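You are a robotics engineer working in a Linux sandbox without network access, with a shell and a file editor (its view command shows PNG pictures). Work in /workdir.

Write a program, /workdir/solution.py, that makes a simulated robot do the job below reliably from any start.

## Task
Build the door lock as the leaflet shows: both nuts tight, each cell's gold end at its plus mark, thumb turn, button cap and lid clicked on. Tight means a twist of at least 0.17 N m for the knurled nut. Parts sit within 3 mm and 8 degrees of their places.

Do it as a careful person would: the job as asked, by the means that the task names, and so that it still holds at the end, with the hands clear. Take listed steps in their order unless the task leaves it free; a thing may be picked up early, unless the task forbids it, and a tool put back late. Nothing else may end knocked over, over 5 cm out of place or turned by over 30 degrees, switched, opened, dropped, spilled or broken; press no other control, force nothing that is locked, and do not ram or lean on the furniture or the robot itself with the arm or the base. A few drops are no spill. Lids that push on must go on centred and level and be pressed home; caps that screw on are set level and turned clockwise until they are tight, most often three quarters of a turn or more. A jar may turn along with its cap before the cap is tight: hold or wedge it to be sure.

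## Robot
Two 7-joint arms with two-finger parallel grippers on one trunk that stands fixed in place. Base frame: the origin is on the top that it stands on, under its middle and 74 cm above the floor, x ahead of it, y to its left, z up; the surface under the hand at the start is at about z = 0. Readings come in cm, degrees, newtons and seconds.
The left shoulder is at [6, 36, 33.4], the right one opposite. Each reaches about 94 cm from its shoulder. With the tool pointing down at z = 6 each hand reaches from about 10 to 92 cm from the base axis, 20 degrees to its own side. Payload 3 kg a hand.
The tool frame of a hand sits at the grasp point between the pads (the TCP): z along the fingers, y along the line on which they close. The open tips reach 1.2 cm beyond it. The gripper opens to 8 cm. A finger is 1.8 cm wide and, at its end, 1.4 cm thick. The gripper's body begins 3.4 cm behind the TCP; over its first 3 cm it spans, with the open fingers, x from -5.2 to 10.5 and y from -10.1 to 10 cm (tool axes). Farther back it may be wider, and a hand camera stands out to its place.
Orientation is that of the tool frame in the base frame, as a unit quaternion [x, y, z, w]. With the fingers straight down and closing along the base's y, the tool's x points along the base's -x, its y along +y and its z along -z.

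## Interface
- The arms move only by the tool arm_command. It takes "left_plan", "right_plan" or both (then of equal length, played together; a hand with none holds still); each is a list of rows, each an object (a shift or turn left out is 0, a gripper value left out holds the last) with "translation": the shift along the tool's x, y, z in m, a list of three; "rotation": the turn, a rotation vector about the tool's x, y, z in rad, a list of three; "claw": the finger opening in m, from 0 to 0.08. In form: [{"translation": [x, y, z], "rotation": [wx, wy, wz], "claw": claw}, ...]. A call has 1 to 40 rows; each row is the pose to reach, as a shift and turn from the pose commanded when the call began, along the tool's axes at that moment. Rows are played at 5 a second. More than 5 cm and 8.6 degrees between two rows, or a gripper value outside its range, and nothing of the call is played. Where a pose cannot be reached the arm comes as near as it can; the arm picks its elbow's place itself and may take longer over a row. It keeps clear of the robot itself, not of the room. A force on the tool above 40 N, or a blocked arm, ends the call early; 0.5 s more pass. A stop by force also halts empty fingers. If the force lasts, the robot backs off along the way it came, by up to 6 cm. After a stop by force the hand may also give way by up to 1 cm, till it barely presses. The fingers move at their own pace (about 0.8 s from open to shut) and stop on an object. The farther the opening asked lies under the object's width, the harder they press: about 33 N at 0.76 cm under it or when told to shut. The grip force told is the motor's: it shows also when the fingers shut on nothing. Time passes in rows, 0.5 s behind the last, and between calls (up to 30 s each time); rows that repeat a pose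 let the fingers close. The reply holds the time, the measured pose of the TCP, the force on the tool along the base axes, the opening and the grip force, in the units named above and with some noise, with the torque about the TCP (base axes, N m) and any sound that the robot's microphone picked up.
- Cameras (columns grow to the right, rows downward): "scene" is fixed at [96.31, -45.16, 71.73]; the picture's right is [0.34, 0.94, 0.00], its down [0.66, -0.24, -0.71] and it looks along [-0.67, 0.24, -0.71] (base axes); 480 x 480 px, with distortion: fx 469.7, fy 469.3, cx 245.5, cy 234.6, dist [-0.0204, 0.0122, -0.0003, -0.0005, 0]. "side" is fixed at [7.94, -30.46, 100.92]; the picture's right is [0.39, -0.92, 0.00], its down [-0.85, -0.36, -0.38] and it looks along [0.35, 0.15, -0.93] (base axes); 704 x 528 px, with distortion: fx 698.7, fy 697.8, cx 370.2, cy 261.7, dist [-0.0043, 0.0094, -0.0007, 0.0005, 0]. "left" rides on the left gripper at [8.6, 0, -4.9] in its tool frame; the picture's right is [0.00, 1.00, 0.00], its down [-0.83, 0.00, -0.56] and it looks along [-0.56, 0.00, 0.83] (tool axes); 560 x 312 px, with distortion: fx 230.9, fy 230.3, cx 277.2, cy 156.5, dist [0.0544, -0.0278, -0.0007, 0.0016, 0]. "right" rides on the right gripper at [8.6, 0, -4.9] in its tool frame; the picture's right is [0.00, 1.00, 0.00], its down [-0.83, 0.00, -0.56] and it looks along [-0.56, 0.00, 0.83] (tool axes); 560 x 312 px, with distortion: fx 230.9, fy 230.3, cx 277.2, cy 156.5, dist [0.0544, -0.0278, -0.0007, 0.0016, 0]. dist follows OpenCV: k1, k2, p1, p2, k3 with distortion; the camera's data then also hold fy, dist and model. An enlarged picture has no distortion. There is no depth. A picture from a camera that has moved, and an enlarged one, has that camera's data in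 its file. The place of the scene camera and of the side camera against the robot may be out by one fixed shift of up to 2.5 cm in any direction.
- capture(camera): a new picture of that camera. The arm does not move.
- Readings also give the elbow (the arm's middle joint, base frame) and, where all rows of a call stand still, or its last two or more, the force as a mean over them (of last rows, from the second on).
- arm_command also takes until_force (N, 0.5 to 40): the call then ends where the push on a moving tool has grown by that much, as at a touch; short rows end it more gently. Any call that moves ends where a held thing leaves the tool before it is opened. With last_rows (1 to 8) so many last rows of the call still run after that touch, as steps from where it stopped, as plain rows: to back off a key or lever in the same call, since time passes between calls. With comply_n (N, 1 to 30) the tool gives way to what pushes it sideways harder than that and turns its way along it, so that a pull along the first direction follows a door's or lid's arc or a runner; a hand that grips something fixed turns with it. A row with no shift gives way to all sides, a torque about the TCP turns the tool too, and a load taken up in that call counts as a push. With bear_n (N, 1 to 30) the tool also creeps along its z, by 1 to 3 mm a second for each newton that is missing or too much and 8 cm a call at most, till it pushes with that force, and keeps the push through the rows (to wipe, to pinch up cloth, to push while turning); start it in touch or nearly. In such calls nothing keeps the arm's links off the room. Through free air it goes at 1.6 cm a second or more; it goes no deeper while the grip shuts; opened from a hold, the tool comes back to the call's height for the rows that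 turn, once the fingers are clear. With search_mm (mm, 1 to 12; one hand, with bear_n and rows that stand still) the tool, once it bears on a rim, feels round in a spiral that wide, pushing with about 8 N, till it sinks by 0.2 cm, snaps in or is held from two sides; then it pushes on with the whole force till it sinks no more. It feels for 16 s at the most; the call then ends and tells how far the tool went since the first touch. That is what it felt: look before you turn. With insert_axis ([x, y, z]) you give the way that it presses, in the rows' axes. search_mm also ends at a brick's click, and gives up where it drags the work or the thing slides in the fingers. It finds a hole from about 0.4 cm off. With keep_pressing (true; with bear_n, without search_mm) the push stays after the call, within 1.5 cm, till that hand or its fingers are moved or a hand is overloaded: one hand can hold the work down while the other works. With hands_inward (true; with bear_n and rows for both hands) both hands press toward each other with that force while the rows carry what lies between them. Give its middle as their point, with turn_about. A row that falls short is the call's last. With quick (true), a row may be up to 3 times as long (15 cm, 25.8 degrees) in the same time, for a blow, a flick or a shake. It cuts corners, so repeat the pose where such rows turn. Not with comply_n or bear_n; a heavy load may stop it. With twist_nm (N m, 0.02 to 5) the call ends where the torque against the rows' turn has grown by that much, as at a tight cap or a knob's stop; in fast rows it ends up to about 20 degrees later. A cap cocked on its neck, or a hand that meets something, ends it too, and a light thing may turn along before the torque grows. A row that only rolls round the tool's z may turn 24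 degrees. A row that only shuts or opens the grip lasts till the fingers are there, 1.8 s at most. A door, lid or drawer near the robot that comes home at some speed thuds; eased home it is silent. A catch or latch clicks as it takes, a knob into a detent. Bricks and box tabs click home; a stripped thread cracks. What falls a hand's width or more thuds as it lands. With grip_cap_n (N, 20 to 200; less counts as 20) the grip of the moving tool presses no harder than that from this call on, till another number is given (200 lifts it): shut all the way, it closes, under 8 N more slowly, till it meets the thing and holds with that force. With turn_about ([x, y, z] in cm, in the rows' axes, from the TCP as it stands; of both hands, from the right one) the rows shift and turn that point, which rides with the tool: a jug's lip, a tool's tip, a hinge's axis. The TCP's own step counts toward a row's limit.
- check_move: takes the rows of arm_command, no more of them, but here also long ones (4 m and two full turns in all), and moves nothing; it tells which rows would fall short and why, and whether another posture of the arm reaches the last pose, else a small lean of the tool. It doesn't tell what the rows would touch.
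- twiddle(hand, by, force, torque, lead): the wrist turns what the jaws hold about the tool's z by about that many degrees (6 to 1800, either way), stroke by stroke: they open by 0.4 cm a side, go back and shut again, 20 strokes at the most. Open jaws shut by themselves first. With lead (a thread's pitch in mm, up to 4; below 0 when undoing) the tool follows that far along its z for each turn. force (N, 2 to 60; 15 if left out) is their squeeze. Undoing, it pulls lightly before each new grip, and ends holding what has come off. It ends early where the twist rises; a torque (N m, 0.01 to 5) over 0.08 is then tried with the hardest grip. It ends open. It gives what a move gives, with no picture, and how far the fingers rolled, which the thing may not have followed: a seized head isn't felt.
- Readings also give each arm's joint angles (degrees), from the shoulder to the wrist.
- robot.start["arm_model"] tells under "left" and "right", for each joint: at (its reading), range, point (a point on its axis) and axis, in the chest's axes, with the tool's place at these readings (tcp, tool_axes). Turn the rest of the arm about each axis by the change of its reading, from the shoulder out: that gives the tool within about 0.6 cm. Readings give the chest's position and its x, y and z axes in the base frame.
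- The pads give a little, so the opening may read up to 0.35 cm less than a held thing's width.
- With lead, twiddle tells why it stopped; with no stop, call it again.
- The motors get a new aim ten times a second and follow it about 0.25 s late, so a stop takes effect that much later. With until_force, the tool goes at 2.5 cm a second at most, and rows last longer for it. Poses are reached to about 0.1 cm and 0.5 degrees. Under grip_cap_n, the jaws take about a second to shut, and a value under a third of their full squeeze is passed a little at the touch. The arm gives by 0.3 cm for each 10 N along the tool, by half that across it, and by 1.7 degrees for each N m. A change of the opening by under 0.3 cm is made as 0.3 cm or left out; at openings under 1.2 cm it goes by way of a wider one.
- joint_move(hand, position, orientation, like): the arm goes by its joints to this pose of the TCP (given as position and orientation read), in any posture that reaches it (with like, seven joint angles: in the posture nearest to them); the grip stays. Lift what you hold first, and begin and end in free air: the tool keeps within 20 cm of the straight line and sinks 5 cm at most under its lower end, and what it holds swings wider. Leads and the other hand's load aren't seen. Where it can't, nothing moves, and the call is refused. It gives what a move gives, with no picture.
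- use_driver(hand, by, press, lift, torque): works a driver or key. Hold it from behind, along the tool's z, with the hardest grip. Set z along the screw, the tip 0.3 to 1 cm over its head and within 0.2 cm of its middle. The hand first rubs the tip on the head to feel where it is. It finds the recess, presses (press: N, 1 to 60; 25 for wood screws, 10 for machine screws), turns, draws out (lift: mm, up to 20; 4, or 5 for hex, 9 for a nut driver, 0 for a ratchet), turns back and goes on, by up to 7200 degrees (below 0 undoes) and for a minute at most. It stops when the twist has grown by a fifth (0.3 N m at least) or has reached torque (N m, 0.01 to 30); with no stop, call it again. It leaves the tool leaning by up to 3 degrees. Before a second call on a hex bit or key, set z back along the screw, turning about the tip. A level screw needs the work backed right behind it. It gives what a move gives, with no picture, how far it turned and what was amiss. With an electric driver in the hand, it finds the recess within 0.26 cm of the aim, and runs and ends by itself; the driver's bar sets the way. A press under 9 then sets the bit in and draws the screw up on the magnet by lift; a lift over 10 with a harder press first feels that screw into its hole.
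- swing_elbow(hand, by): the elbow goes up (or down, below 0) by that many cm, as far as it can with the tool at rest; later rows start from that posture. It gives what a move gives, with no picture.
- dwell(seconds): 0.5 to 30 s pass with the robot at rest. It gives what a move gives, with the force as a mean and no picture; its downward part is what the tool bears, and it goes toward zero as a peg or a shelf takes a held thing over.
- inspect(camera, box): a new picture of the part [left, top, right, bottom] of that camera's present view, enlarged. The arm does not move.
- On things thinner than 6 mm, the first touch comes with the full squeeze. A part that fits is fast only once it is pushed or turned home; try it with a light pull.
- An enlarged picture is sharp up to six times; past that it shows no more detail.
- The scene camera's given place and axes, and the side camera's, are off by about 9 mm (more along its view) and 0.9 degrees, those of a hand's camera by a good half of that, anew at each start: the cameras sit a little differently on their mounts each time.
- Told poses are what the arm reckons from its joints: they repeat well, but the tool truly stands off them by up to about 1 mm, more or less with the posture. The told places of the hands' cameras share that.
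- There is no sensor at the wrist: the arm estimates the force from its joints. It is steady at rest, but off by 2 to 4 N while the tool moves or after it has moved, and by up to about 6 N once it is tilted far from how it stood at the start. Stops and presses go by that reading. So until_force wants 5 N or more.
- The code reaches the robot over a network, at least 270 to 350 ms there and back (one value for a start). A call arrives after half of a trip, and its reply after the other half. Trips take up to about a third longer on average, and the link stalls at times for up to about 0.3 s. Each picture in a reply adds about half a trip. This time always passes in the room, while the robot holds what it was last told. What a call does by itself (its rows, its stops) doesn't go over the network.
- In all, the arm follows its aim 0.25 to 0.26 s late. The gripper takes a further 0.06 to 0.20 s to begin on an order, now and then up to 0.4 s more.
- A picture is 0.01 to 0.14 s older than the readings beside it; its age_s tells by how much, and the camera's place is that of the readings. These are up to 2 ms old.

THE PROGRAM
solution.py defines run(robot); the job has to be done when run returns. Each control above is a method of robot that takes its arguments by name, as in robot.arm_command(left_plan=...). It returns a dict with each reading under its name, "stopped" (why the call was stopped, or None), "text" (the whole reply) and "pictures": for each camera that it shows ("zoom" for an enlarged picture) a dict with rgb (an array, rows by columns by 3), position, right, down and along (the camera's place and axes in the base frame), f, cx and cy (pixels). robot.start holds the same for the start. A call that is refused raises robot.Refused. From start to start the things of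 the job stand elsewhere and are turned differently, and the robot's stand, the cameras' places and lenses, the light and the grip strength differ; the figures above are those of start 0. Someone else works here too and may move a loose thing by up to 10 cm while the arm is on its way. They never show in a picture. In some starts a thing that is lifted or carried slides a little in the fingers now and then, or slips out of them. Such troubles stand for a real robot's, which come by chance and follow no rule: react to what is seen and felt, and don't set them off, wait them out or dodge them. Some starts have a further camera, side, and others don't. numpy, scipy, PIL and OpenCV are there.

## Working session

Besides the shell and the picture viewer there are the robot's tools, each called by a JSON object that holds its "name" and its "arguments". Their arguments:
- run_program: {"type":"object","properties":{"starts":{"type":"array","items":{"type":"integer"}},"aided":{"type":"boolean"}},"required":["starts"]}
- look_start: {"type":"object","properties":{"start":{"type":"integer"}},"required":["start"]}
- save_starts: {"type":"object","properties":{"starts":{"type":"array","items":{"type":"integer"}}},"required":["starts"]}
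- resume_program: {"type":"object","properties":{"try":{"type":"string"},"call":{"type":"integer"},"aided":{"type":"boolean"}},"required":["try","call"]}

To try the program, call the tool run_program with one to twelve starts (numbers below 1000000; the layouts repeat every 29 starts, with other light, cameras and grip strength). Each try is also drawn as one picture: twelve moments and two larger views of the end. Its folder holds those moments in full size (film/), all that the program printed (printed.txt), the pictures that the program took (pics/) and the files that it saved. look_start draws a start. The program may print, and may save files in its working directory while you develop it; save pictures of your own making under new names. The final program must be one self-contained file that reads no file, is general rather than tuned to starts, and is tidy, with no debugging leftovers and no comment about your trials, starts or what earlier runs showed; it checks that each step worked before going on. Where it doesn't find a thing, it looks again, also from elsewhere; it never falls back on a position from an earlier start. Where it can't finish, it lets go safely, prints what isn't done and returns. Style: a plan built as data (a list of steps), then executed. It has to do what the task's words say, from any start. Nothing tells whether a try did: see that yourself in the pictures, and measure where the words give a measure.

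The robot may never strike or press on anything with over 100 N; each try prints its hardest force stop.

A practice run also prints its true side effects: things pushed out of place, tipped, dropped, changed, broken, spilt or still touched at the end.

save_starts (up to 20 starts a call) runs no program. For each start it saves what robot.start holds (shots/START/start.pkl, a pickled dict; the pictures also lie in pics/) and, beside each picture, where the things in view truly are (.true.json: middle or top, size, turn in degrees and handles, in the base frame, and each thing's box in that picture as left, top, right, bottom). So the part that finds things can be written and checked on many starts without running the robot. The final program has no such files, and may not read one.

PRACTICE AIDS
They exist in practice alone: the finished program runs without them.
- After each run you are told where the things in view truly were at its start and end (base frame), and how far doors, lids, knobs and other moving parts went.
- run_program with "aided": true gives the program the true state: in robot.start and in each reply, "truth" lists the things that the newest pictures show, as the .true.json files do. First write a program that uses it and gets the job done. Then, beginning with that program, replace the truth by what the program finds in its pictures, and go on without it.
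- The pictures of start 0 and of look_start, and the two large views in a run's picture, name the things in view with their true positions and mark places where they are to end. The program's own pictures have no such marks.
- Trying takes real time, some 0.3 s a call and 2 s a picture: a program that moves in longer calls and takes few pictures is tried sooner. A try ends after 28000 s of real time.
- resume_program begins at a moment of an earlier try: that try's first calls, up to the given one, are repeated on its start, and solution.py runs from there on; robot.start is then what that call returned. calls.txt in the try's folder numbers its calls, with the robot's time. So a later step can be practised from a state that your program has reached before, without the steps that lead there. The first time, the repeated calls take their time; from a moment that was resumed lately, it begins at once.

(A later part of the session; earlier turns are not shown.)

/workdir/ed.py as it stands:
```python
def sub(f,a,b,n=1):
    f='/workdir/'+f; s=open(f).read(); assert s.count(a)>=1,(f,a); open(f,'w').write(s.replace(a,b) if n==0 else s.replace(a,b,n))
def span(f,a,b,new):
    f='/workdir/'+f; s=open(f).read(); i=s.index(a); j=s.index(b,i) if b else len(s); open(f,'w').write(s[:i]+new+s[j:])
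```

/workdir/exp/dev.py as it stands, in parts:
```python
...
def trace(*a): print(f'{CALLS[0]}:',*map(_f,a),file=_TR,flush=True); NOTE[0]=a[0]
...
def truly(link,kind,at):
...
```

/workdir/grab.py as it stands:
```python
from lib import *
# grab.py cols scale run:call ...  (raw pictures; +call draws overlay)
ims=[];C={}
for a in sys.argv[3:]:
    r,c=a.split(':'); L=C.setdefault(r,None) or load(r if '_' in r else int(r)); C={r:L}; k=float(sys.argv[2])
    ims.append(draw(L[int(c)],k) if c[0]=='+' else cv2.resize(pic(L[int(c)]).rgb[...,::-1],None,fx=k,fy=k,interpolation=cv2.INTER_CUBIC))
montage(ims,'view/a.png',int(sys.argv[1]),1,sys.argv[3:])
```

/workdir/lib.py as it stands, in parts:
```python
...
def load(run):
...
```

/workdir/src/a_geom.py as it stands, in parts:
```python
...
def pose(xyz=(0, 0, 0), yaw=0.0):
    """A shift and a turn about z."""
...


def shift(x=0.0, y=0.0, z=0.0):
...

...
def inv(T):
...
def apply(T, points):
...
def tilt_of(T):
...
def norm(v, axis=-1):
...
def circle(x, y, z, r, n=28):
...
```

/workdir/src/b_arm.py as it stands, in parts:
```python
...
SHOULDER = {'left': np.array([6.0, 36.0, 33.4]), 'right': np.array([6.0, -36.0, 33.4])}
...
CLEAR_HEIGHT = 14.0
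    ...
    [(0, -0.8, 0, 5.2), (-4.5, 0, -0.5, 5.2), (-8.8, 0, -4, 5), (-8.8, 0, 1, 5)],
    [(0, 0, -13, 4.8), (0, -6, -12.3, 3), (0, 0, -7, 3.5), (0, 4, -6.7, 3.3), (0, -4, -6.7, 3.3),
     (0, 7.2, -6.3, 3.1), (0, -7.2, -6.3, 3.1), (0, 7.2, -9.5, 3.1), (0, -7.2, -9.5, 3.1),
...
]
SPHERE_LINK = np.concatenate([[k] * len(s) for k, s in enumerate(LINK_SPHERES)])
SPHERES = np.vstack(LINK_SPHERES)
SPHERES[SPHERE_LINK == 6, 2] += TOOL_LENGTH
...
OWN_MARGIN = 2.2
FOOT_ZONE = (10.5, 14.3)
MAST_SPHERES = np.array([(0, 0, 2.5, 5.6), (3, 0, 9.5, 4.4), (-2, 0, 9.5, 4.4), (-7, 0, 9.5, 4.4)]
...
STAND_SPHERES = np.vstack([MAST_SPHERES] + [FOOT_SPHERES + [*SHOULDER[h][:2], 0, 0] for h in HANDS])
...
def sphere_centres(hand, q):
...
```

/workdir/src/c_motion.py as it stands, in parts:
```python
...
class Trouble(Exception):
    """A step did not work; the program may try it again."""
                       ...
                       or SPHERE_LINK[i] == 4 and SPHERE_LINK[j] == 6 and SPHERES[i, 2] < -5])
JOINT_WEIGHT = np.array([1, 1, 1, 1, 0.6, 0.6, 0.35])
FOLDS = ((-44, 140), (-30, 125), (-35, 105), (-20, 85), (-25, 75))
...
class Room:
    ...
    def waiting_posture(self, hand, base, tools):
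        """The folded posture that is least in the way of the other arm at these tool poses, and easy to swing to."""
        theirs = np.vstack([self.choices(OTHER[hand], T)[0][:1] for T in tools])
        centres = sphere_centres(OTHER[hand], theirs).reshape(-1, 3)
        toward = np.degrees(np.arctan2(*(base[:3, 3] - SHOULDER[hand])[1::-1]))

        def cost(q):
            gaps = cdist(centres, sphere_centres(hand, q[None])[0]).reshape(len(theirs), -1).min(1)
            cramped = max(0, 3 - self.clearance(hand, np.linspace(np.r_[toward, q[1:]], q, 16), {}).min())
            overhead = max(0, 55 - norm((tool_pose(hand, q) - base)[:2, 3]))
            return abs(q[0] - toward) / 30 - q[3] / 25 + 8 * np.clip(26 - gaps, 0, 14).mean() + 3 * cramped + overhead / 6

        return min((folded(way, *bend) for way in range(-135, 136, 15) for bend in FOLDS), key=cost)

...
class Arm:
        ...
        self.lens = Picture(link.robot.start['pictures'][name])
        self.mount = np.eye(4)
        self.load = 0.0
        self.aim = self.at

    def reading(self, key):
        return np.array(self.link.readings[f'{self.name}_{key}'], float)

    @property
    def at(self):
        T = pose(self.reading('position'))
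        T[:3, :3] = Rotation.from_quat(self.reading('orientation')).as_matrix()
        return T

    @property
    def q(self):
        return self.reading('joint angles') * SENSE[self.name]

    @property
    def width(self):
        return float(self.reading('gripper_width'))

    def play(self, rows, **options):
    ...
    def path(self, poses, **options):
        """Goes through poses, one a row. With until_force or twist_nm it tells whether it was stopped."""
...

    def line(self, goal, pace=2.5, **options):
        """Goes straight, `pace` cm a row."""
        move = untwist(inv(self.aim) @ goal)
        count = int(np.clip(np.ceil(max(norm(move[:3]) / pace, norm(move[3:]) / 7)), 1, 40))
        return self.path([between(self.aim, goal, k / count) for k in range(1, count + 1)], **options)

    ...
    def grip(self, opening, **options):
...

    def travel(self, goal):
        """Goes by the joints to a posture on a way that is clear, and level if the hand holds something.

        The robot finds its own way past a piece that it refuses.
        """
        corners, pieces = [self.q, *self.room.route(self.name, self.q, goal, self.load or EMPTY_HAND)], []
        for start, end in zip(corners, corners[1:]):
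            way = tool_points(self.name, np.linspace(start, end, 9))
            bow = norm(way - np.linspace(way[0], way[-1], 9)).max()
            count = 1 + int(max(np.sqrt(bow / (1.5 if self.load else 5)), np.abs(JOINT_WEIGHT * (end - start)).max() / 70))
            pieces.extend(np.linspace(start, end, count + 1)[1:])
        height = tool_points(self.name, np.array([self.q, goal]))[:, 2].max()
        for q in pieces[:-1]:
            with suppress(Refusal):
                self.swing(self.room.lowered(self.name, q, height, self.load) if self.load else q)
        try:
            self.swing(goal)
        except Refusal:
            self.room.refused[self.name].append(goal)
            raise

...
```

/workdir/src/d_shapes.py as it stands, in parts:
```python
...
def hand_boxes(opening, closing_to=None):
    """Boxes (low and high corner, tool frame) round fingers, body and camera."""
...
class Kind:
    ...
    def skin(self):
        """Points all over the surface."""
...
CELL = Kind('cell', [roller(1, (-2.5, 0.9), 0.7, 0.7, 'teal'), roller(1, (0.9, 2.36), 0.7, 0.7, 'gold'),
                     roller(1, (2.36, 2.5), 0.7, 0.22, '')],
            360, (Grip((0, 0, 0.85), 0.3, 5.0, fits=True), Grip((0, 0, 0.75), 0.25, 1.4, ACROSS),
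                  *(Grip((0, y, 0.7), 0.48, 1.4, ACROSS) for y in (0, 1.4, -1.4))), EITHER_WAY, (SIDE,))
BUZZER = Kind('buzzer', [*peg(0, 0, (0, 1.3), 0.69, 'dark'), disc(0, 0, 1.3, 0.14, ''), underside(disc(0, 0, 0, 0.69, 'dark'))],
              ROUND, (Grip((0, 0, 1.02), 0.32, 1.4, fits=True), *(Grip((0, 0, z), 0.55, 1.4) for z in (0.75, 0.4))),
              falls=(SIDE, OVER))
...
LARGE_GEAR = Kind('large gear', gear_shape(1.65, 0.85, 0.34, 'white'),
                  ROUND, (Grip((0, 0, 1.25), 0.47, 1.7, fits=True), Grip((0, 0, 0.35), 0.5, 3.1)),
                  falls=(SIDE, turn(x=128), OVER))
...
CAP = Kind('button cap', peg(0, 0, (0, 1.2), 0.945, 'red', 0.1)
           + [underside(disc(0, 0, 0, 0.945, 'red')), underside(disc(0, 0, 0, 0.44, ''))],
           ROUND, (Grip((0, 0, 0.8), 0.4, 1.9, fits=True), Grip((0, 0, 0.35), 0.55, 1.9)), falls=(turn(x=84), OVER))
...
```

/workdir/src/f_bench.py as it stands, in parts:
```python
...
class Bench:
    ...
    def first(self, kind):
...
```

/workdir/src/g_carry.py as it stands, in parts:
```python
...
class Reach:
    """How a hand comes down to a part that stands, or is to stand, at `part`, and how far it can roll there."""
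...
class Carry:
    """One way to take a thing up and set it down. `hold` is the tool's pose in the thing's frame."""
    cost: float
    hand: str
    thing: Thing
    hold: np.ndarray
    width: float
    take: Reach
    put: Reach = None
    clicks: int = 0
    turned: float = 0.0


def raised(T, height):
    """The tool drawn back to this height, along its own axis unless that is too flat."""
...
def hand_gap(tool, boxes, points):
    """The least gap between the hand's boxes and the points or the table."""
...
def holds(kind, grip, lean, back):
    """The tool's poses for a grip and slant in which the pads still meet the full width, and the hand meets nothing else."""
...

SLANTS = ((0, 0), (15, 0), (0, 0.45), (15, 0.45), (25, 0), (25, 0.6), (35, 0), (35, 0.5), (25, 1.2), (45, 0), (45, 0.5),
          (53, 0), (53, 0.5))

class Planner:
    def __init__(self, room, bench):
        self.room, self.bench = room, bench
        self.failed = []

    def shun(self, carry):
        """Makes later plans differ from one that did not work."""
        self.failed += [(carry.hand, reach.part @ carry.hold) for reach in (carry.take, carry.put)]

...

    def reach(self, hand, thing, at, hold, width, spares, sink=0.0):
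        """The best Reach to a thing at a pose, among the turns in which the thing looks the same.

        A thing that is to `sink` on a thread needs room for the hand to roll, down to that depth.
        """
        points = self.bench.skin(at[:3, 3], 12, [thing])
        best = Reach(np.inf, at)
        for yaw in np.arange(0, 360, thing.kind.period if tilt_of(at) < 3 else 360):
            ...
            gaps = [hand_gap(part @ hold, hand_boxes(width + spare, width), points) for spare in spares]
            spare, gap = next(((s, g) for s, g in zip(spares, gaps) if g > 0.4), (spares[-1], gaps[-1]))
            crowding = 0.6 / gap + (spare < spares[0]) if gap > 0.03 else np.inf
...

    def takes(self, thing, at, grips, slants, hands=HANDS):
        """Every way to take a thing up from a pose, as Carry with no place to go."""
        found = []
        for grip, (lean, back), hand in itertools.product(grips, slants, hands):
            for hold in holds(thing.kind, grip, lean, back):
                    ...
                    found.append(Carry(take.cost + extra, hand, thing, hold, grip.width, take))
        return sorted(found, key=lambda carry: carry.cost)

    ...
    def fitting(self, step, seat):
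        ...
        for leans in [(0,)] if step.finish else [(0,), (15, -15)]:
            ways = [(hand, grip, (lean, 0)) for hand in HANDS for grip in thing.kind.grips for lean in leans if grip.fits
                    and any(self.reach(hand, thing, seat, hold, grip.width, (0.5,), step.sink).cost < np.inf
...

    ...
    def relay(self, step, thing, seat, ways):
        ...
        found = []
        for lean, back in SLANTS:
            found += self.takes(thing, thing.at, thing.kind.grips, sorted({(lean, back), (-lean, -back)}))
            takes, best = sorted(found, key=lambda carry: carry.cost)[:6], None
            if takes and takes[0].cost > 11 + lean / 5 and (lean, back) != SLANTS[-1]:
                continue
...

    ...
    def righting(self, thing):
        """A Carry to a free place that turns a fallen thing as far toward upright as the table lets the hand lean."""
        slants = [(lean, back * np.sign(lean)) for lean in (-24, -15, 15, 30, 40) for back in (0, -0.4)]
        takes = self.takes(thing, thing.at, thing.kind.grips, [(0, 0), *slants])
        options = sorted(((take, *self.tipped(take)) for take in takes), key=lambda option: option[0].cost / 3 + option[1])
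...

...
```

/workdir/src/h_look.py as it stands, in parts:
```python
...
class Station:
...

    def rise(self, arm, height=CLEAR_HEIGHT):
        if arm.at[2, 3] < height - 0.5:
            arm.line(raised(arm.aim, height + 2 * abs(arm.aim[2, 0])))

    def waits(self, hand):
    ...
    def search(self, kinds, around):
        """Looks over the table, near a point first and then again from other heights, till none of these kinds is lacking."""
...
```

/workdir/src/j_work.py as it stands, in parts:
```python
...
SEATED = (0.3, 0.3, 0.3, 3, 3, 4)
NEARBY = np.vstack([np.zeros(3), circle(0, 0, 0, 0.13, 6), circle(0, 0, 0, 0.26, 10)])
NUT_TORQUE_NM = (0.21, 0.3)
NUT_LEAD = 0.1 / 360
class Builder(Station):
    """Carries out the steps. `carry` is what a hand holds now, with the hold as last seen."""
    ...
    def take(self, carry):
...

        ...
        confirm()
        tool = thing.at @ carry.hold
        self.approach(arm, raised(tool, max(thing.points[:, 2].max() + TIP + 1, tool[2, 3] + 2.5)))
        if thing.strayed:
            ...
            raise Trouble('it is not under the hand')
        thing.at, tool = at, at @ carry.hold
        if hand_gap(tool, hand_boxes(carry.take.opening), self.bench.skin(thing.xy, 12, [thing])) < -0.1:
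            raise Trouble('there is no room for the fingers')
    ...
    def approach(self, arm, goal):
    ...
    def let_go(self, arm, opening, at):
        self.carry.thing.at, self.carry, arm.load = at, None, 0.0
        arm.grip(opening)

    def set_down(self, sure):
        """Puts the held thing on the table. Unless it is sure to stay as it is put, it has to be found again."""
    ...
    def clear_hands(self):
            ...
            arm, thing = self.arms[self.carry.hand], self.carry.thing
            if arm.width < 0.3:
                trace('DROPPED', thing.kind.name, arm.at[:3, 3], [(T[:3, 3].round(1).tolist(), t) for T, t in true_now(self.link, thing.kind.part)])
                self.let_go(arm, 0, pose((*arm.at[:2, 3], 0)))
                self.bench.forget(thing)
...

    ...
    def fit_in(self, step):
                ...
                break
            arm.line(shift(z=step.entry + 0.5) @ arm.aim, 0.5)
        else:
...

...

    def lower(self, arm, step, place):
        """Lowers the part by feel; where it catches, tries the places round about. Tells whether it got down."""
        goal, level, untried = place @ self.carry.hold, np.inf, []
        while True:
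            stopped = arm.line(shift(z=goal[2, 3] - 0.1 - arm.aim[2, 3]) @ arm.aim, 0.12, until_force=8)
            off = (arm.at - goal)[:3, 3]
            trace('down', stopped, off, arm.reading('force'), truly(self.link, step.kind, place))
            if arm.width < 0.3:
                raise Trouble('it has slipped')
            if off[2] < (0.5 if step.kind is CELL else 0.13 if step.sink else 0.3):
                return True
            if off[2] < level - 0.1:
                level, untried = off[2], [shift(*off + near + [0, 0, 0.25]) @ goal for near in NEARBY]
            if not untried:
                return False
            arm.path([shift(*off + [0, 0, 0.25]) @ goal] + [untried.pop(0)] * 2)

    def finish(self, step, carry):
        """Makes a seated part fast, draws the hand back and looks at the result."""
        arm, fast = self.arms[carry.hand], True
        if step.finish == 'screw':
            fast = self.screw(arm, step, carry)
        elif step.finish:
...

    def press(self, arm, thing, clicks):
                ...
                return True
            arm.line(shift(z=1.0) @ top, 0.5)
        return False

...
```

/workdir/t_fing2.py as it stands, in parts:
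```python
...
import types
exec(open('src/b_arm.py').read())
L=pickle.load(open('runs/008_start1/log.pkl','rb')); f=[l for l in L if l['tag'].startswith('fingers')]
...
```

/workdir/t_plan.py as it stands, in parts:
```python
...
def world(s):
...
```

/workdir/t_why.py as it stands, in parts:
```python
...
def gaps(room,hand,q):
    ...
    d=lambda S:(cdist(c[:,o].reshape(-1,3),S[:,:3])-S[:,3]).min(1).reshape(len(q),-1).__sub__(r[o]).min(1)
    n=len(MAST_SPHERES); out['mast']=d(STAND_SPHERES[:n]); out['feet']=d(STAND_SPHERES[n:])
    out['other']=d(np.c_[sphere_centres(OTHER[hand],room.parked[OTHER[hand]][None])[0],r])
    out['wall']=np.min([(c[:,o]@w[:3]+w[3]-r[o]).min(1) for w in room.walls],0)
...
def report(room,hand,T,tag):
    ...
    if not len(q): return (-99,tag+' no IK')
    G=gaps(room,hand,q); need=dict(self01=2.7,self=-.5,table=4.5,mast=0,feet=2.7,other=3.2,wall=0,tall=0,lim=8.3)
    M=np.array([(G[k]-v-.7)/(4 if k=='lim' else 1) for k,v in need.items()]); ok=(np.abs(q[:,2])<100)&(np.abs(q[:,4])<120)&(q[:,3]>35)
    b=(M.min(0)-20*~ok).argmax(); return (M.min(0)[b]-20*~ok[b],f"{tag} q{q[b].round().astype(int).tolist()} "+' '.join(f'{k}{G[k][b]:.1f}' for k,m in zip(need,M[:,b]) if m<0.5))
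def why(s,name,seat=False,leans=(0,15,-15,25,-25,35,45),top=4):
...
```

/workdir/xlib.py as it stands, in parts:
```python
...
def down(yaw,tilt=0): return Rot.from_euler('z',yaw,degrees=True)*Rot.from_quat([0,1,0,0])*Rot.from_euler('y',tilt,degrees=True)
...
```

```bash
cd /workdir && python - <<'E'
import re,glob,collections
D=collections.defaultdict(list)
for f in sorted(glob.glob('/workdir/runs/02[0-5]_*/trace.txt')):
    T=open(f).read().splitlines(); 
    for j,l in enumerate(T):
        m=re.search(r'== (.*) direct',l)
        if m:
            out=[]
            for x in T[j+1:]:
                if '== ' in x: break
                if ' down ' in x: w=re.search(r'down (\w)\w+ \[(.*?)\]',x); out.append(float(w[2].split()[2]))
            if out: D[m[1]].append(f'{out[-1]:.2f}'+(f'(x{len(out)},{out[0]:.1f})' if len(out)>1 else ''))
for k,v in D.items(): print(k,' '.join(v[-16:]))
E
grep -n -B42 "does not go into" runs/025_start0/trace.txt | cut -c1-150 | sed -n '1,12p'
```

```text
155-269: in hand [-0.03 -0.01 0.05 0.00 -0.02 0.62] 0.92 [-0.03 -0.00 0.06 0.29 -0.26 0.61] 0.91 1.70
156-270: host [-0.06 -0.02 -0.09 0.02 0.01 -0.07] 0.88
157-271: over seat [0.02 0.00 0.02 -0.12 0.28 -0.08] [-2.40 3.00 0.50]
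158-272: down True [0.02 -0.03 0.41] [-1.20 1.60 -0.30] TRUE [-0.13 0.11 -0.54] -1 tilt 0
159-274: down True [0.01 -0.01 0.40] [-0.10 2.60 0.40] TRUE [-0.13 0.11 -0.54] -1 tilt 1
160-276: down True [0.18 -0.09 0.40] [0.10 -0.20 -0.50] TRUE [-0.23 0.11 -0.54] -1 tilt 0
161-278: down True [0.07 0.17 0.40] [-0.10 2.30 0.40] TRUE [-0.14 -0.10 -0.54] 0 tilt 0
162-280: down True [-0.07 0.04 0.41] [-1.50 1.10 0.60] TRUE [-0.03 0.01 -0.54] -1 tilt 0
163-282: down True [-0.07 0.01 0.42] [0.10 2.10 -1.00] TRUE [-0.03 0.01 -0.44] -1 tilt 0
164-284: down True [-0.07 -0.19 0.41] [-0.90 1.60 -0.20] TRUE [-0.03 0.21 -0.54] -1 tilt 0
165-286: down True [0.13 -0.15 0.38] [-1.40 -0.20 0.40] TRUE [-0.13 0.21 -0.54] -1 tilt 0
166-288: down True [0.24 -0.05 0.39] [-1.90 0.90 0.30] TRUE [-0.33 0.11 -0.54] -1 tilt 0Traceback (most recent call last):
  File "<stdin>", line 11, in <module>
TypeError: 'NoneType' object is not subscriptable
```

```bash
cd /workdir && python - <<'E'
import re,glob,collections
D=collections.defaultdict(list)
for f in sorted(glob.glob('/workdir/runs/02[0-5]_*/trace.txt')):
    T=open(f).read().splitlines(); 
    for j,l in enumerate(T):
        m=re.search(r'== (.*) direct',l)
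        if m:
            out=[]
            for x in T[j+1:]:
                if '== ' in x: break
                w=re.search(r': down (\w)\w+ \[(.*?)\]',x)
                if w: out.append(float(w[2].split()[2]))
            if out: D[m[1]].append(f'{out[-1]:.2f}'+(f'(x{len(out)},{out[0]:.1f})' if len(out)>1 else ''))
for k,v in D.items(): print(k,' '.join(v[-14:]))
E
awk -F: '$1>=255 && $1<=400' runs/025_start0/trace.txt | grep -v ": down True" | cut -c1-150 | head -24; python grab.py 2 1 025_start0:+270 025_start0:269
```

```text
cell 0.22 0.25 0.23 0.18 0.16 0.16 0.27 0.25 0.28 0.18 0.27 0.17 0.13 0.28
buzzer -0.08 -0.07(x6,0.3) -0.06 -0.10 -0.04 0.04(x2,0.4) -0.04 -0.03 0.00 0.01
bolt 0.03 0.07(x3,0.6) 0.13 0.05 -0.04 0.05(x3,0.6) 0.05 0.06
board 0.04 0.01(x2,0.6) -0.02 -0.04 -0.01 -0.04 0.01 0.01
motor 0.02 0.02 0.29 -0.01 0.32(x36,0.4) 0.06(x2,0.5) -0.05(x19,0.3) 0.29(x19,0.4) -0.07
large gear 0.01 0.02 -0.03 0.00(x2,4.4) -0.05 -0.02(x5,4.4) -0.03 0.02
small gear 0.03 0.03(x2,1.6) -0.07(x4,1.6) 0.00 -0.03 0.02 -0.01 0.03
cover 0.02(x2,1.7) -0.12 -0.01(x7,1.9) 0.03 -0.03 -0.10 0.06 1.11(x37,1.1) -0.01(x3,1.1)
nut -0.08 -0.06 -0.14 -0.07 -0.13 0.02 0.09(x8,0.4) -0.04 0.19(x4,0.3) 0.06(x5,0.4) 0.02 0.08 0.19 -0.04
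button cap 0.18(x5,0.7) 0.19 0.16 0.17 0.17(x2,0.5) 0.19(x2,0.5)
thumb turn 0.10 -0.02 0.03 0.04(x5,0.4) 0.04
lid 0.07(x5,1.2) 0.13(x4,1.1) 0.11 0.12 0.09(x5,1.2)
261: examine motor [56.81 -16.37 0.00] 45.07 0 ['0:0.79/0.76'] TRUE [-0.02 -0.03 -0.05] -1 tilt 0
263: near [-0.06 0.03 -0.04 0.00 0.00 0.52] 0.79 TRUE [-0.09 -0.05 -0.09] -0 tilt 0
265: grip [-0.04 0.01 0.00 -0.09 0.21 0.03] 1.70 1.80 [32.90]
269: in hand [-0.03 -0.01 0.05 0.00 -0.02 0.62] 0.92 [-0.03 -0.00 0.06 0.29 -0.26 0.61] 0.91 1.70
270: host [-0.06 -0.02 -0.09 0.02 0.01 -0.07] 0.88
271: over seat [0.02 0.00 0.02 -0.12 0.28 -0.08] [-2.40 3.00 0.50]
309: in hand [-0.00 0.02 -0.04 -0.00 -0.00 -1.13] 0.90 [-0.05 0.01 0.02 -0.30 -1.61 0.03] 0.80 1.70
310: host [-0.09 -0.04 -0.07 0.01 0.01 -0.07] 0.88
311: over seat [0.07 0.10 -0.03 -0.11 0.02 -0.48] [-1.10 -0.30 -0.40]
347:    !! trouble: it does not go into its seat
351: in hand [0.00 0.00 -0.05 -0.00 0.00 0.09] 0.81 [0.01 -0.00 -0.05 -0.25 -0.23 0.15] 0.83 1.70
353: set down [-0.05 -0.02 -0.08] [-2.60 0.70 -1.10]
357: station left [24.00 15.00 0.70] 610.60
358:   hit motor 0.00 0.94
359: examine motor [56.83 -16.46 0.00] 1.11 0 ['0:0.81/0.90', '90:0.69/0.67', '90:0.72/0.72', '180:0.75/0.77', '90:0.62/0.42'] TRUE [0.04 -0.03 -0.05]
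359: == motor direct left 7.46 1.80 0.00 610.60
363: examine motor [56.92 -16.41 0.00] -0.55 0 ['0:0.82/0.83', '90:0.82/0.80', '90:0.78/0.73', '180:0.85/0.79', '90:0.44/0.32'] TRUE [0.07 0.01 -0.05]
365: examine motor [56.95 -16.37 0.00] -0.72 0 ['0:0.83/0.96', '90:0.72/0.71', '90:0.65/0.68', '180:0.83/0.86', '90:0.36/0.17'] TRUE [0.09 -0.00 -0.05
366: near [-0.02 -0.01 -0.02 0.00 -0.00 -0.10] 0.87 TRUE [0.08 -0.01 -0.07] 0 tilt 0
368: grip [0.01 0.06 0.01 0.23 -0.12 0.10] 1.70 1.80 [32.90]
373: in hand [0.02 -0.00 -0.02 0.00 -0.00 0.34] 0.83 [-0.05 0.01 0.04 0.56 -1.38 0.74] 0.84 1.70
374: host [0.10 -0.06 -0.09 0.01 -0.00 -0.19] 0.75
375: over seat [0.01 0.01 0.02 0.11 -0.05 -0.00] [0.10 2.50 -0.70]
378: down False [0.02 -0.07 0.06] [0.00 -0.90 1.20] TRUE [0.05 -0.05 -0.14] -0 tilt 0
```

View /workdir/view/a.png

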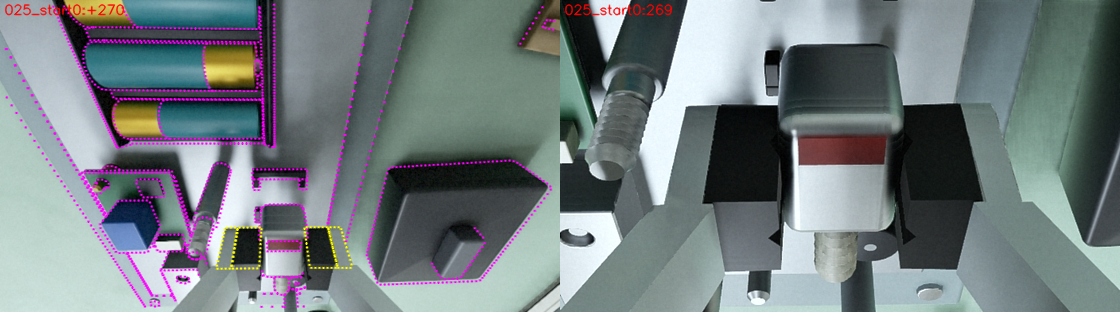

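```bash
cd /workdir && python - <<'E'
from ed import *
span('src/j_work.py',"    def lower(self, arm, step, place):","    def finish(",'''    def lower(self, arm, step, place):
        """Lowers the part by feel; where it catches, slides it round in a spiral. Tells whether it got down."""
        goal, level, pieces = place @ self.carry.hold, np.inf, []
        off = np.zeros(3)
        while True:
            stopped = arm.line(shift(*off[:2], -0.1) @ goal, 0.12, until_force=8)
            off = (arm.at - goal)[:3, 3]
            trace('down', stopped, off, arm.reading('force'), truly(self.link, step.kind, place))
            if arm.width < 0.3:
                raise Trouble('it has slipped')
            if off[2] < step.slack:
                arm.line(shift(*off) @ goal)
                return True
            if off[2] < level - 0.1:
                level, pieces = off[2], np.array_split(off + SPIRAL, 5)
            if not pieces:
                return False
            stopped = arm.path([shift(*point) @ goal for point in pieces.pop(0)], until_force=14)
            off = (arm.at - goal)[:3, 3]
            trace('slid', stopped, off, arm.reading('force'))

''')
sub('src/j_work.py',"NEARBY = np.vstack([np.zeros(3), circle(0, 0, 0, 0.13, 6), circle(0, 0, 0, 0.26, 10)])\n",
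"SPIRAL = np.array([(r * np.cos(84 * r), r * np.sin(84 * r), -0.18) for r in 0.34 * np.sqrt(np.linspace(0, 1, 75))])\n")
sub('src/i_steps.py','''    @property
    def sink(self):''','''    @property
    def slack(self):
        """How far short the part may stop and still be in its guides; a cell rests on its springs."""
        return 0.5 if self.finish == 'press' else min(0.3, 0.45 * (self.entry - self.stop))

    @property
    def sink(self):''')
sub('src/j_work.py',"        arm.grip(opening)\n\n    def set_down","        arm.release(opening)\n\n    def set_down")
sub('src/c_motion.py',"    def travel(self, goal):",'''    def release(self, opening):
        """Opens the fingers, and wider for as long as they still clamp something."""
        for wider in opening + np.array([0, 0.4, 0.8]):
            if self.grip(wider) < wider - 0.15 or self.reading('grip_force') < 8:
                break

    def travel(self, goal):''')
sub('src/c_motion.py',"def line(self, goal, pace=2.5, **options):","def line(self, goal, pace=GENTLE, **options):")
sub('src/c_motion.py',"JOINT_WEIGHT = ","GENTLE = 0.6\nJOINT_WEIGHT = ")
sub('src/h_look.py',"""            arm.line(raised(arm.aim, height + 2 * abs(arm.aim[2, 0])))
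""","""            start, end = arm.aim[2, 3], height + 2 * abs(arm.aim[2, 0])
            levels = start + np.cumsum([GENTLE] * 4 + [1.2] + [2.5] * 8)
            arm.path([raised(arm.aim, level) for level in (*levels[levels < end], end)])
""")
sub('src/h_look.py',"    def rise(self, arm, height=CLEAR_HEIGHT):\n","    def rise(self, arm, height=CLEAR_HEIGHT):\n        \"\"\"Draws the hand back from the work, gently at first.\"\"\"\n")
sub('src/j_work.py',"""            if arm.width < 0.3:
                trace('DROPPED'""","""            if arm.grip(0) < 0.3:
                trace('DROPPED'""")
sub('src/j_work.py',"self.let_go(arm, 0, pose((*arm.at[:2, 3], 0)))","self.let_go(arm, 3, pose((*arm.at[:2, 3], 0)))")
sub('src/j_work.py',"arm.line(shift(z=step.entry + 0.5) @ arm.aim, 0.5)","arm.line(shift(z=step.entry + 0.5) @ arm.aim)")
sub('src/j_work.py',"arm.line(shift(z=1.0) @ top, 0.5)","arm.line(shift(z=1.0) @ top)")
E
grep -n "arm.line\|arm.path\|arm.roll" src/*.py | cut -c1-150
cat > exp/bias.py <<'E'

_line_up=Builder.line_up; _rng=np.random.default_rng(5)
def _biased(self,arm,step,host,seat):
    a=_rng.random()*6.28; r=0.0 if step.kind is CELL else 0.2
    trace('BIAS',r*np.cos(a),r*np.sin(a))
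    return _line_up(self,arm,step,host,shift(r*np.cos(a),r*np.sin(a))@seat)
Builder.line_up=_biased
E
python build.py exp/dev.py exp/bias.py exp/full.py >/dev/null; cat t_plan2.py; (python t_plan2.py 9 22 2 10 > o1.txt & python t_plan2.py 11 3 15 19 > o2.txt; wait; cat o1.txt o2.txt)
```

```text
src/h_look.py:28:            arm.path([raised(arm.aim, level) for level in (*levels[levels < end], end)])
src/j_work.py:108:        if arm.line(goal, 0.5, until_force=12):
src/j_work.py:138:        arm.line(shift(z=-0.1) @ goal, 0.2, until_force=8)
src/j_work.py:174:            arm.line(shift(z=step.entry + 0.5) @ arm.aim)
src/j_work.py:188:        arm.line(shift(z=1.3) @ over @ host.at @ seat @ self.carry.hold @ shift(x=-aside))
src/j_work.py:195:            arm.line(shift(z=1.3) @ over @ place @ self.carry.hold)
src/j_work.py:205:            stopped = arm.line(shift(*off[:2], -0.1) @ goal, 0.12, until_force=8)
src/j_work.py:211:                arm.line(shift(*off) @ goal)
src/j_work.py:217:            stopped = arm.path([shift(*point) @ goal for point in pieces.pop(0)], until_force=14)
src/j_work.py:242:        arm.line(shift(z=1.3) @ top)
src/j_work.py:245:            arm.line(top @ shift(across, 0, 1.5), 0.1, until_force=force)
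src/j_work.py:249:            arm.line(shift(z=1.0) @ top)
src/j_work.py:255:        stalled = arm.path([nut @ pose((0, 0, -angle * NUT_LEAD), -angle) @ inv(nut) @ start
src/j_work.py:270:            arm.roll(untwist(inv(arm.aim) @ start)[5])
src/j_work.py:271:            arm.line(start)
from t_plan import *
for s in map(int,sys.argv[1:]):
    t=time.time(); B,room,bench=world(s); pl=Planner(room,bench)
    print(s,B[:2,3].round(),yaw_of(B).round(),end=': ')
    for st in leaflet_steps((1,-1,1,-1)):
        L=bench.loose(st.kind); seat=B@st.seat@shift(z=st.stop)
        if not L: print(st.kind.name,'?',end=', '); continue
        ways=pl.fitting(st,seat)
        if not ways: print(f'[NO SEAT {st.kind.name}]',end=' ')
        cs=[c for c in (pl.direct(st,t,t.at,seat,ways) for t in L) if c]
        if cs:
            c=min(cs,key=lambda c:c.cost); print(f'{c.hand[0]}{c.cost:.0f}'+(f'~{c.put.roll}' if st.sink else '')+('L' if ways[0][2][0] else ''),end=' '); th=c.thing
        else:
            th=L[0]; t1=time.time(); c=pl.relay(st,th,seat,ways)
            print(f'<{c.hand[0]}{c.cost:.0f}'+(f'/{np.degrees(np.arccos(-c.hold[2,2])):.0f}' if c.hold[2,2]>-.999 else '')+'>'+('L' if ways[0][2][0] else '') if c else f'[{st.kind.name.upper()} {th.xy.round()} {yaw_of(th.at):.0f}]',end=' ')
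        th.at=B@st.seat; th.fitted=True
    print(round(time.time()-t),flush=True)
9 [ 26. -19.] -90.0: l14 l16 l17 <l10> l14 <l12/15> l6 <r13> <r6> l8 <r6> <r20/35> <r10/15> [BUTTON CAP [ 20. -35.] 76] <r11> l4 21
22 [ 26. -19.] -90.0: l13 l15 l17 l16 <r7> [BOLT [  5. -24.] -167] l6 <r6> [LARGE GEAR [ 16. -25.] 17] l8 <r11> l8~90 <r14/25> l7 <r9> l5 14
2 [ 31. -24.] -90.0: l13 l13 l13 l15 [BUZZER [ 19. -31.] 175] <r11/15> l7 l7 l8 <r6> <r6> <r16/25> <r10/15> <r14/15> <r16/45> <r6> 27
10 [ 26. -19.] -90.0: l14 l15 l14 <l9> buzzer ?, <l16/15> <l13> l9 <r6> l7 <r6> l8~90 <r10/15> <l10/15> <r12> l4 9
11 [ 25. -19.] -90.0: l14 l16 l19 <l13> l8 <l20/15> l7 <l11> <r6> l16 <r6> <r23/53> <r12> l7 <r15/15> l4 16
3 [ 31. -16.] -45.0: l14 l15 <l12> <r14/15> r9 l10 <r26/53> l14 r12 l7 r10 l7~90 r6~150 l6 l8 l5 10
15 [ 31. -16.] -45.0: <r8> <r8> <r15> <l13> l7 l11 l5 r16 r18 [SMALL GEAR [ 12. -25.] 108] r11 <r7> r6~150 l10 <l11> l4 12
19 [ 31. -16.] -45.0: <r10> <r11> <r14> <l9> l10 l12 <r9> <r21/25> l6 l8 r10 <r7> r6~150 l7 l25 l4 12
```

```bash
cd /workdir && python - <<'E'
from ed import *
span('src/b_arm.py',"    [(0, 0, -13, 4.8),","]\nSPHERE_LINK","""    [(0, 0, -13, 5.1), (0, -6, -12.3, 3.4), (0, 0, -7, 3.5), (0, 4, -6.7, 3.3), (0, -4, -6.7, 3.3),
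     (0, 7.2, -6.3, 3.1), (0, -7.2, -6.3, 3.1), (0, 7.2, -9.5, 3.1), (0, -7.2, -9.5, 3.1),
     (-3, 0, -6, 2.3), (-3, 0, -9, 2.3), (5.3, 0, -8, 1.5), (8.5, 0, -5.9, 2.3)],
""")
sub('src/b_arm.py',"FOOT_ZONE = (10.5, 14.3)","FOOT_ZONE = (10.1, 13.9)")
E
cat > t_y.py <<'E'
from lib import *
import re,collections
P=pickle.load(open('runs/029_start9/probe4.pkl','rb')); R=SPHERES[:,3]
out=collections.defaultdict(list)
for phi,z,yaw,lean,t,Q in P:
    m=re.search(r'row (\d): (.*?); short by ([\d.]+) cm',t)
    if m and m[1]=='2':
        s=(23-float(m[3]))*2; k=int(s); q=Q[k]+(s-k)*(Q[k+1]-Q[k]); c=sphere_centres('left',q[None])[0]
        if 'body' in m[2]:
            v=np.c_[norm((c-SHOULDER['right'])[:,:2]),c[:,2]]-FOOT_ZONE; d=norm(v.clip(0))+v.max(1).clip(None,0)-R; d[SPHERE_LINK<2]=99; a=d.argmin(); g=d[a]
        else:
            d=(cdist(c,sphere_centres('right',np.array([[-120,-20,0,85,0,115,0.]]))[0])-R).min(1)-R-OWN_MARGIN; a=d.argmin(); g=d[a]
        out['body' in m[2],int(SPHERE_LINK[a]),tuple(np.abs(SPHERES[a]).round(1).tolist()),lean].append(round(float(g),1))
for k in sorted(out): v=sorted(out[k]); print(*k,len(v),v[::1+len(v)//7],v[-1])
E
python t_y.py | grep True; (python t_plan2.py 9 22  > o1.txt & python t_plan2.py 2 15 > o2.txt; wait; cat o1.txt o2.txt)
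```

```text
True 4 (0.0, 8.3, 0.0, 5.0) -25 1 [2.1] 2.1
True 6 (0.0, 0.0, 7.7, 5.1) 25 4 [0.3, 0.6, 0.7, 0.7] 0.7
True 6 (0.0, 6.0, 8.4, 3.4) -25 2 [0.2, 0.8] 0.8
True 6 (0.0, 6.0, 8.4, 3.4) 0 1 [0.3] 0.3
True 6 (0.0, 6.0, 8.4, 3.4) 25 2 [0.7, 0.8] 0.8
True 6 (0.0, 7.2, 11.2, 3.1) -25 6 [-0.5, -0.2, -0.0, 0.1, 0.5, 0.5] 0.5
True 6 (0.0, 7.2, 11.2, 3.1) 0 5 [-0.1, 0.4, 0.5, 0.5, 0.5] 0.5
True 6 (0.0, 7.2, 11.2, 3.1) 25 6 [-0.2, -0.0, 0.1, 0.1, 0.4, 0.5] 0.5
True 6 (0.0, 7.2, 14.4, 3.1) -25 8 [0.1, 0.3, 0.5, 0.8] 0.8
True 6 (0.0, 7.2, 14.4, 3.1) 0 59 [-1.0, 0.2, 0.3, 0.4, 0.5, 0.5, 1.4] 1.5
True 6 (0.0, 7.2, 14.4, 3.1) 25 5 [0.3, 0.5, 0.8, 0.9, 0.9] 0.9
True 6 (3.0, 0.0, 11.7, 2.3) 0 1 [0.7] 0.7
True 6 (3.0, 0.0, 14.7, 2.3) -25 4 [0.9, 0.9, 1.0, 1.0] 1.0
True 6 (3.0, 0.0, 14.7, 2.3) 0 12 [0.4, 0.5, 0.5, 0.6, 0.7, 0.7] 1.1
True 6 (8.5, 0.0, 14.8, 2.3) -25 2 [1.0, 1.0] 1.0
True 6 (8.5, 0.0, 14.8, 2.3) 0 25 [0.1, 0.4, 0.5, 0.6, 0.7, 0.7, 0.7] 0.7
True 6 (8.5, 0.0, 14.8, 2.3) 25 8 [-0.4, -0.0, -0.0, 0.1] 0.1
9 [ 26. -19.] -90.0: l14 l15 l17 <l10> l9 <l12/15> l6 <r13> <r6> l8 <r6> <r23/35> <r10/15> [BUTTON CAP [ 20. -35.] 76] <r11> l4 19
22 [ 26. -19.] -90.0: l13 l15 l16 l15 <r7> <l24/25> l6 <r6> [LARGE GEAR [ 16. -25.] 17] l8 <r11> l8~90 <r13/25> l7 <r9> l5 13
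2 [ 31. -24.] -90.0: l13 l13 l13 l15 [BUZZER [ 19. -31.] 175] <r11/15> l7 l7 l7 <r6> <r6> <r15/25> <r10/15> <r14/15> <r15/45> <r6> 25
15 [ 31. -16.] -45.0: <r8> <r8> <r15> <l11> l7 l10 l5 r16 r18 <l21/25> r11 <r7> r6~150 l8 <l11> l4 10
```

```bash
cd /workdir && python - <<'E'
from ed import *
sub('t_why.py',"out['feet']=d(STAND_SPHERES[n:])","out['feet']=d(STAND_SPHERES[n:])\n    v=np.stack([np.min([norm((c[:,o]-s)[...,:2]) for s in SHOULDER.values()],0),c[:,o,2]],-1)-FOOT_ZONE; out['zone']=(norm(v.clip(0))+v.max(-1).clip(None,0)-r[o]).min(1)")
sub('t_why.py',"need=dict(self01=2.7,self=-.5,table=4.5,mast=0,feet=2.7,other=3.2,wall=0,tall=0,lim=8.3)","need=dict(self01=2.2,self=-.5,table=4.5,mast=0,feet=0,zone=0,other=2.2,wall=0,tall=0,lim=12.3)")
sub('t_why.py',"if m<0.5","if m<0.8")
E
cat > t_x.py <<'E'
from t_why import *
L=(0,15,-15,25,-25,35,-35,45,-45,53)
why(9,'button cap',leans=L,top=5); why(22,'large gear',leans=L,top=5); why(2,'buzzer',leans=L,top=5)
for s in (9,22,2): print(world(s)[1].parked['right'])
for k in (CAP,LARGE_GEAR,BUZZER): print(k.name,[[(l,b) for l0,b0 in SLANTS for l,b in sorted({(l0,b0),(-l0,-b0)}) if holds(k,g,l,b)] for g in k.grips][0])
E
python t_x.py | cut -c1-420; grep -n "== buzzer\|== button\|== large" runs/025_start2/trace.txt; awk -F: '$1>=190 && $1<=250' runs/025_start2/trace.txt | cut -c1-150 | head
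```

```text
## 9 button cap [ 19.6 -35.3] 76 
  0.9 right g0 lean53 yaw-44 | low q[71, 70, -62, 158, 75, 103, -37]  | high q[59, 67, -84, 143, 49, 112, -37] 
  -0.5 right g0 lean53 yaw-59 | low q[-138, 80, 53, 162, -69, 81, 71] zone0.2 lim12.4 | high q[52, 72, -86, 147, 53, 117, -37] 
  -0.5 right g0 lean45 yaw-44 | low q[-136, 88, 57, 163, -79, 93, 71] zone0.7 lim10.9 | high q[66, 70, -88, 149, 54, 109, -37] 
  -0.6 right g1 lean45 yaw-44 | low q[-136, 88, 57, 163, -79, 93, 71] zone0.6 lim10.8 | high q[66, 70, -88, 149, 54, 109, -37] 
  -0.6 right g1 lean53 yaw-59 | low q[-138, 80, 53, 162, -69, 81, 71] zone0.1 lim12.2 | high q[52, 72, -86, 147, 53, 117, -37] 
## 22 large gear [ 16.3 -25.2] 17 
  -1.0 left g0 lean25 yaw2 | low q[-55, 47, -22, 103, -13, 40, -63] zone-0.3 | high q[-35, 40, -39, 102, 0, 53, -71] 
  -1.0 left g1 lean25 yaw2 | low q[-34, 58, -44, 103, 20, 41, -83] zone-0.3 | high q[-22, 51, -56, 102, 20, 56, -83] 
  -1.7 left g0 lean15 yaw2 | low q[-67, 43, -11, 106, -12, 35, -67] zone-1.0 | high q[-32, 41, -47, 107, 19, 49, -87] 
  -1.7 left g1 lean15 yaw2 | low q[-40, 53, -38, 105, 26, 38, -91] zone-1.0 | high q[-64, 30, -11, 107, -12, 48, -67] 
  -2.5 left g0 lean15 yaw-13 | low q[-57, 46, -21, 103, 3, 41, -63] zone-1.8 | high q[-21, 60, -66, 99, 45, 65, -87] 
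## 2 buzzer [ 18.7 -31.4] 175 
  -0.1 left g0 lean45 yaw70 | low q[-33, 65, -48, 113, -15, -15, -103] zone0.6 lim16.0 | high q[-125, 32, 57, 131, -110, 48, -55] 
  -0.2 left g1 lean45 yaw70 | low q[-32, 70, -57, 105, -56, -16, -59] zone0.5 | high q[-124, 31, 56, 131, -110, 48, -55] 
  -0.2 left g2 lean45 yaw70 | low q[-32, 70, -57, 105, -56, -16, -59] zone0.5 | high q[-124, 31, 56, 131, -110, 48, -55] 
  -0.2 left g0 lean-15 yaw175 | low q[-36, 72, -54, 83, 46, 57, 89] zone0.5 | high q[-29, 67, -65, 83, 46, 69, 89] 
  -0.2 left g1 lean-15 yaw175 | low q[-40, 67, -46, 84, 37, 53, 93] zone0.5 | high q[-29, 67, -65, 83, 46, 69, 89] 
[-120.  -20.    0.   85.    0.  115.    0.]
[-120.  -20.    0.   85.    0.  115.    0.]
[-135.  -30.    0.  125.    0.   85.    0.]
button cap [(0, 0), (-15, 0), (15, 0), (0, -0.45), (0, 0.45), (-15, -0.45), (15, 0.45), (-25, 0), (25, 0), (-25, -0.6), (25, 0.6), (35, 0), (35, 0.5), (45, 0), (53, 0)]
large gear [(0, 0), (-15, 0), (15, 0), (0, -0.45), (0, 0.45), (-15, -0.45), (15, 0.45), (-25, 0), (25, 0), (-25, -0.6), (25, 0.6), (35, 0), (45, 0), (53, 0)]
buzzer [(0, 0), (-15, 0), (15, 0), (0, -0.45), (0, 0.45), (-15, -0.45), (15, 0.45), (-25, 0), (25, 0), (-25, -0.6), (25, 0.6), (35, 0), (35, 0.5), (45, 0), (45, 0.5), (53, 0)]
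135:185: == buzzer relay left 19.65 1.40 15.00 297.00
139:194: == buzzer relay left 22.83 1.40 35.00 321.60
144:205: == buzzer relay left 26.66 1.40 35.00 352.50
148:213: == buzzer relay right 29.14 1.40 45.00 380.20
154:244: == buzzer direct left 9.03 1.40 0.00 461.80
202:368: == large gear relay right 15.52 1.70 25.00 675.30
208:392: == large gear direct left 6.18 1.70 0.00 723.50
191: examine buzzer [18.76 -31.46 0.00] 164.82 0 ['0:0.99/1.19'] TRUE [0.15 0.03 -0.05] 2 tilt 0
193: near [-0.01 0.03 -0.08 -0.00 0.00 -0.18] 0.99 TRUE [0.15 0.00 -0.13] 2 tilt 0
194:    !! trouble: the left hand did not get where it was sent
194: == buzzer relay left 22.83 1.40 35.00 321.60
200: examine buzzer [18.85 -31.40 -0.08] 72.23 0 ['0:0.91/1.10'] TRUE [0.08 0.01 -0.05] 1 tilt 0
202: near [-0.11 0.03 0.01 -0.00 -0.00 -0.29] 0.99 TRUE [0.01 -0.09 -0.04] 1 tilt 0
204: grip [-0.04 -0.00 -0.43 0.14 -0.20 -0.26] 0.00 1.40 [20.10]
205:    !! trouble: the fingers did not get it right
205: == buzzer relay left 26.66 1.40 35.00 352.50
210: examine buzzer [18.71 -31.49 0.01] 71.01 0 ['0:0.89/1.07'] TRUE [0.07 -0.00 -0.05] 2 tilt 0
```

```bash
cd /workdir && python - <<'E'
from ed import *
sub('src/g_carry.py','''    """One way to take a thing up and set it down. `hold` is the tool's pose in the thing's frame."""''','''    """One way to take a thing up and set it down. `hold` is the tool's pose in the thing's frame.

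    A hand that cannot come right over the thing comes down `side` off it, and a closing finger sweeps the thing in.
    """''')
sub('src/g_carry.py',"    take: Reach\n    put: Reach = None\n","    take: Reach\n    side: float = 0.0\n    put: Reach = None\n")
span('src/g_carry.py',"SLANTS = (","class Planner","""# Ways to come at a thing, the plainest first: lean, set back, and the share of the spare opening that is swept.
SLANTS = ((0, 0, 0), (15, 0, 0), (0, 0.45, 0), (15, 0.45, 0), (25, 0, 0), (25, 0.6, 0), (35, 0, 0), (35, 0.5, 0), (25, 1.2, 0),
          (45, 0, 0), (45, 0.5, 0), (0, 0, 1), (15, 0, 1), (25, 0, 1), (53, 0, 0), (53, 0.5, 0), (35, 0, 1), (45, 0, 1))


""")
span('src/g_carry.py',"    def reach(self, hand","            spare, gap = next","""    def reach(self, hand, thing, at, hold, width, spares, sink=0.0, side=0.0):
        \"\"\"The best Reach to a thing at a pose, among the turns in which the thing looks the same.

        A thing that is to `sink` on a thread needs room for the hand to roll, down to that depth.
        \"\"\"
        points = self.bench.skin(at[:3, 3], 12 + abs(side), [thing])
        swept, hold = apply(hold @ shift(y=side) @ inv(hold), thing.kind.skin), hold @ shift(y=side)
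        best = Reach(np.inf, at)
        for yaw in np.arange(0, 360, thing.kind.period if tilt_of(at) < 3 else 360):
            part = at @ pose(yaw=yaw)
            if side and cdist(apply(part, swept[::3]), points).min(initial=1) < 0.3:
                continue
            gaps = [hand_gap(part @ hold, hand_boxes(width + spare, width), points) for spare in spares]
""")
span('src/g_carry.py',"        for grip, (lean, back), hand in itertools.product(grips","        return sorted(found","""        for grip, (lean, back, sweep), hand in itertools.product(grips, slants, hands):
            side = sweep * (3.5 - grip.width / 2)
            for hold in holds(thing.kind, grip, lean, back):
                take = self.reach(hand, thing, at, hold, grip.width, (8 - grip.width,) if side else (1.8, 1.2, 0.7), side=side)
                if take.cost < np.inf:
                    extra = abs(lean) / 8 + 2 * abs(back) + abs(side) + 2 * (grip is not thing.kind.grips[0])
                    found.append(Carry(take.cost + extra, hand, thing, hold, grip.width, take, side))
""")
sub('src/g_carry.py',"ways = [(hand, grip, (lean, 0)) for","ways = [(hand, grip, (lean, 0, 0)) for")
sub('src/g_carry.py',"""        for lean, back in SLANTS:
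            found += self.takes(thing, thing.at, thing.kind.grips, sorted({(lean, back), (-lean, -back)}))
""","""        for lean, back, sweep in SLANTS:
            slants = {(way * lean, way * back, side) for way in (1, -1) for side in (sweep, -sweep)}
            found += self.takes(thing, thing.at, thing.kind.grips, sorted(slants))
""")
sub('src/g_carry.py',"(lean, back) != SLANTS[-1]","(lean, back, sweep) != SLANTS[-1]")
sub('src/g_carry.py',"slants = [(lean, back * np.sign(lean)) for lean","slants = [(lean, back * np.sign(lean), 0) for lean")
sub('src/g_carry.py',"[(0, 0), *slants])","[(0, 0, 0), *slants])")
sub('src/j_work.py',"        tool = thing.at @ carry.hold\n        self.approach(arm, raised","        hold = carry.hold @ shift(y=carry.side)\n        tool = thing.at @ hold\n        self.approach(arm, raised")
sub('src/j_work.py',"thing.at, tool = at, at @ carry.hold\n","thing.at, tool = at, at @ hold\n")
sub('src/c_motion.py',"for way in range(-135, 136, 15)","for way in range(-150, 151, 15)")
sub('t_plan2.py',"+'>'+","+('s' if c.side else '')+'>'+")
E
(python t_plan2.py 9 22  > o1.txt & python t_plan2.py 2 15 > o2.txt; wait; cat o1.txt o2.txt)
```

```text
9 [ 26. -19.] -90.0: l14 l15 l17 <l10> l9 <l12/15> l6 <r13> <r6> l8 <r6> <r23/35> <r10/15> [BUTTON CAP [ 20. -35.] 76] <r11> l4 22
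22 [ 26. -19.] -90.0: l13 l15 l16 l15 <r7> <l24/25> l6 <r6> <l15/25s> l8 <r11> l8~90 <r13/25> l7 <r9> l5 19
2 [ 31. -24.] -90.0: l13 l13 l13 l15 <l22/15s> <r11/15> l7 l7 l7 <r6> <r6> <r15/25> <r10/15> <r14/15> <r15/45> <r6> 29
15 [ 31. -16.] -45.0: <r8> <r8> <r15> <l11> l7 l10 l5 r16 r18 <l21/25> r11 <r7> r6~150 l8 <l11> l4 14
```

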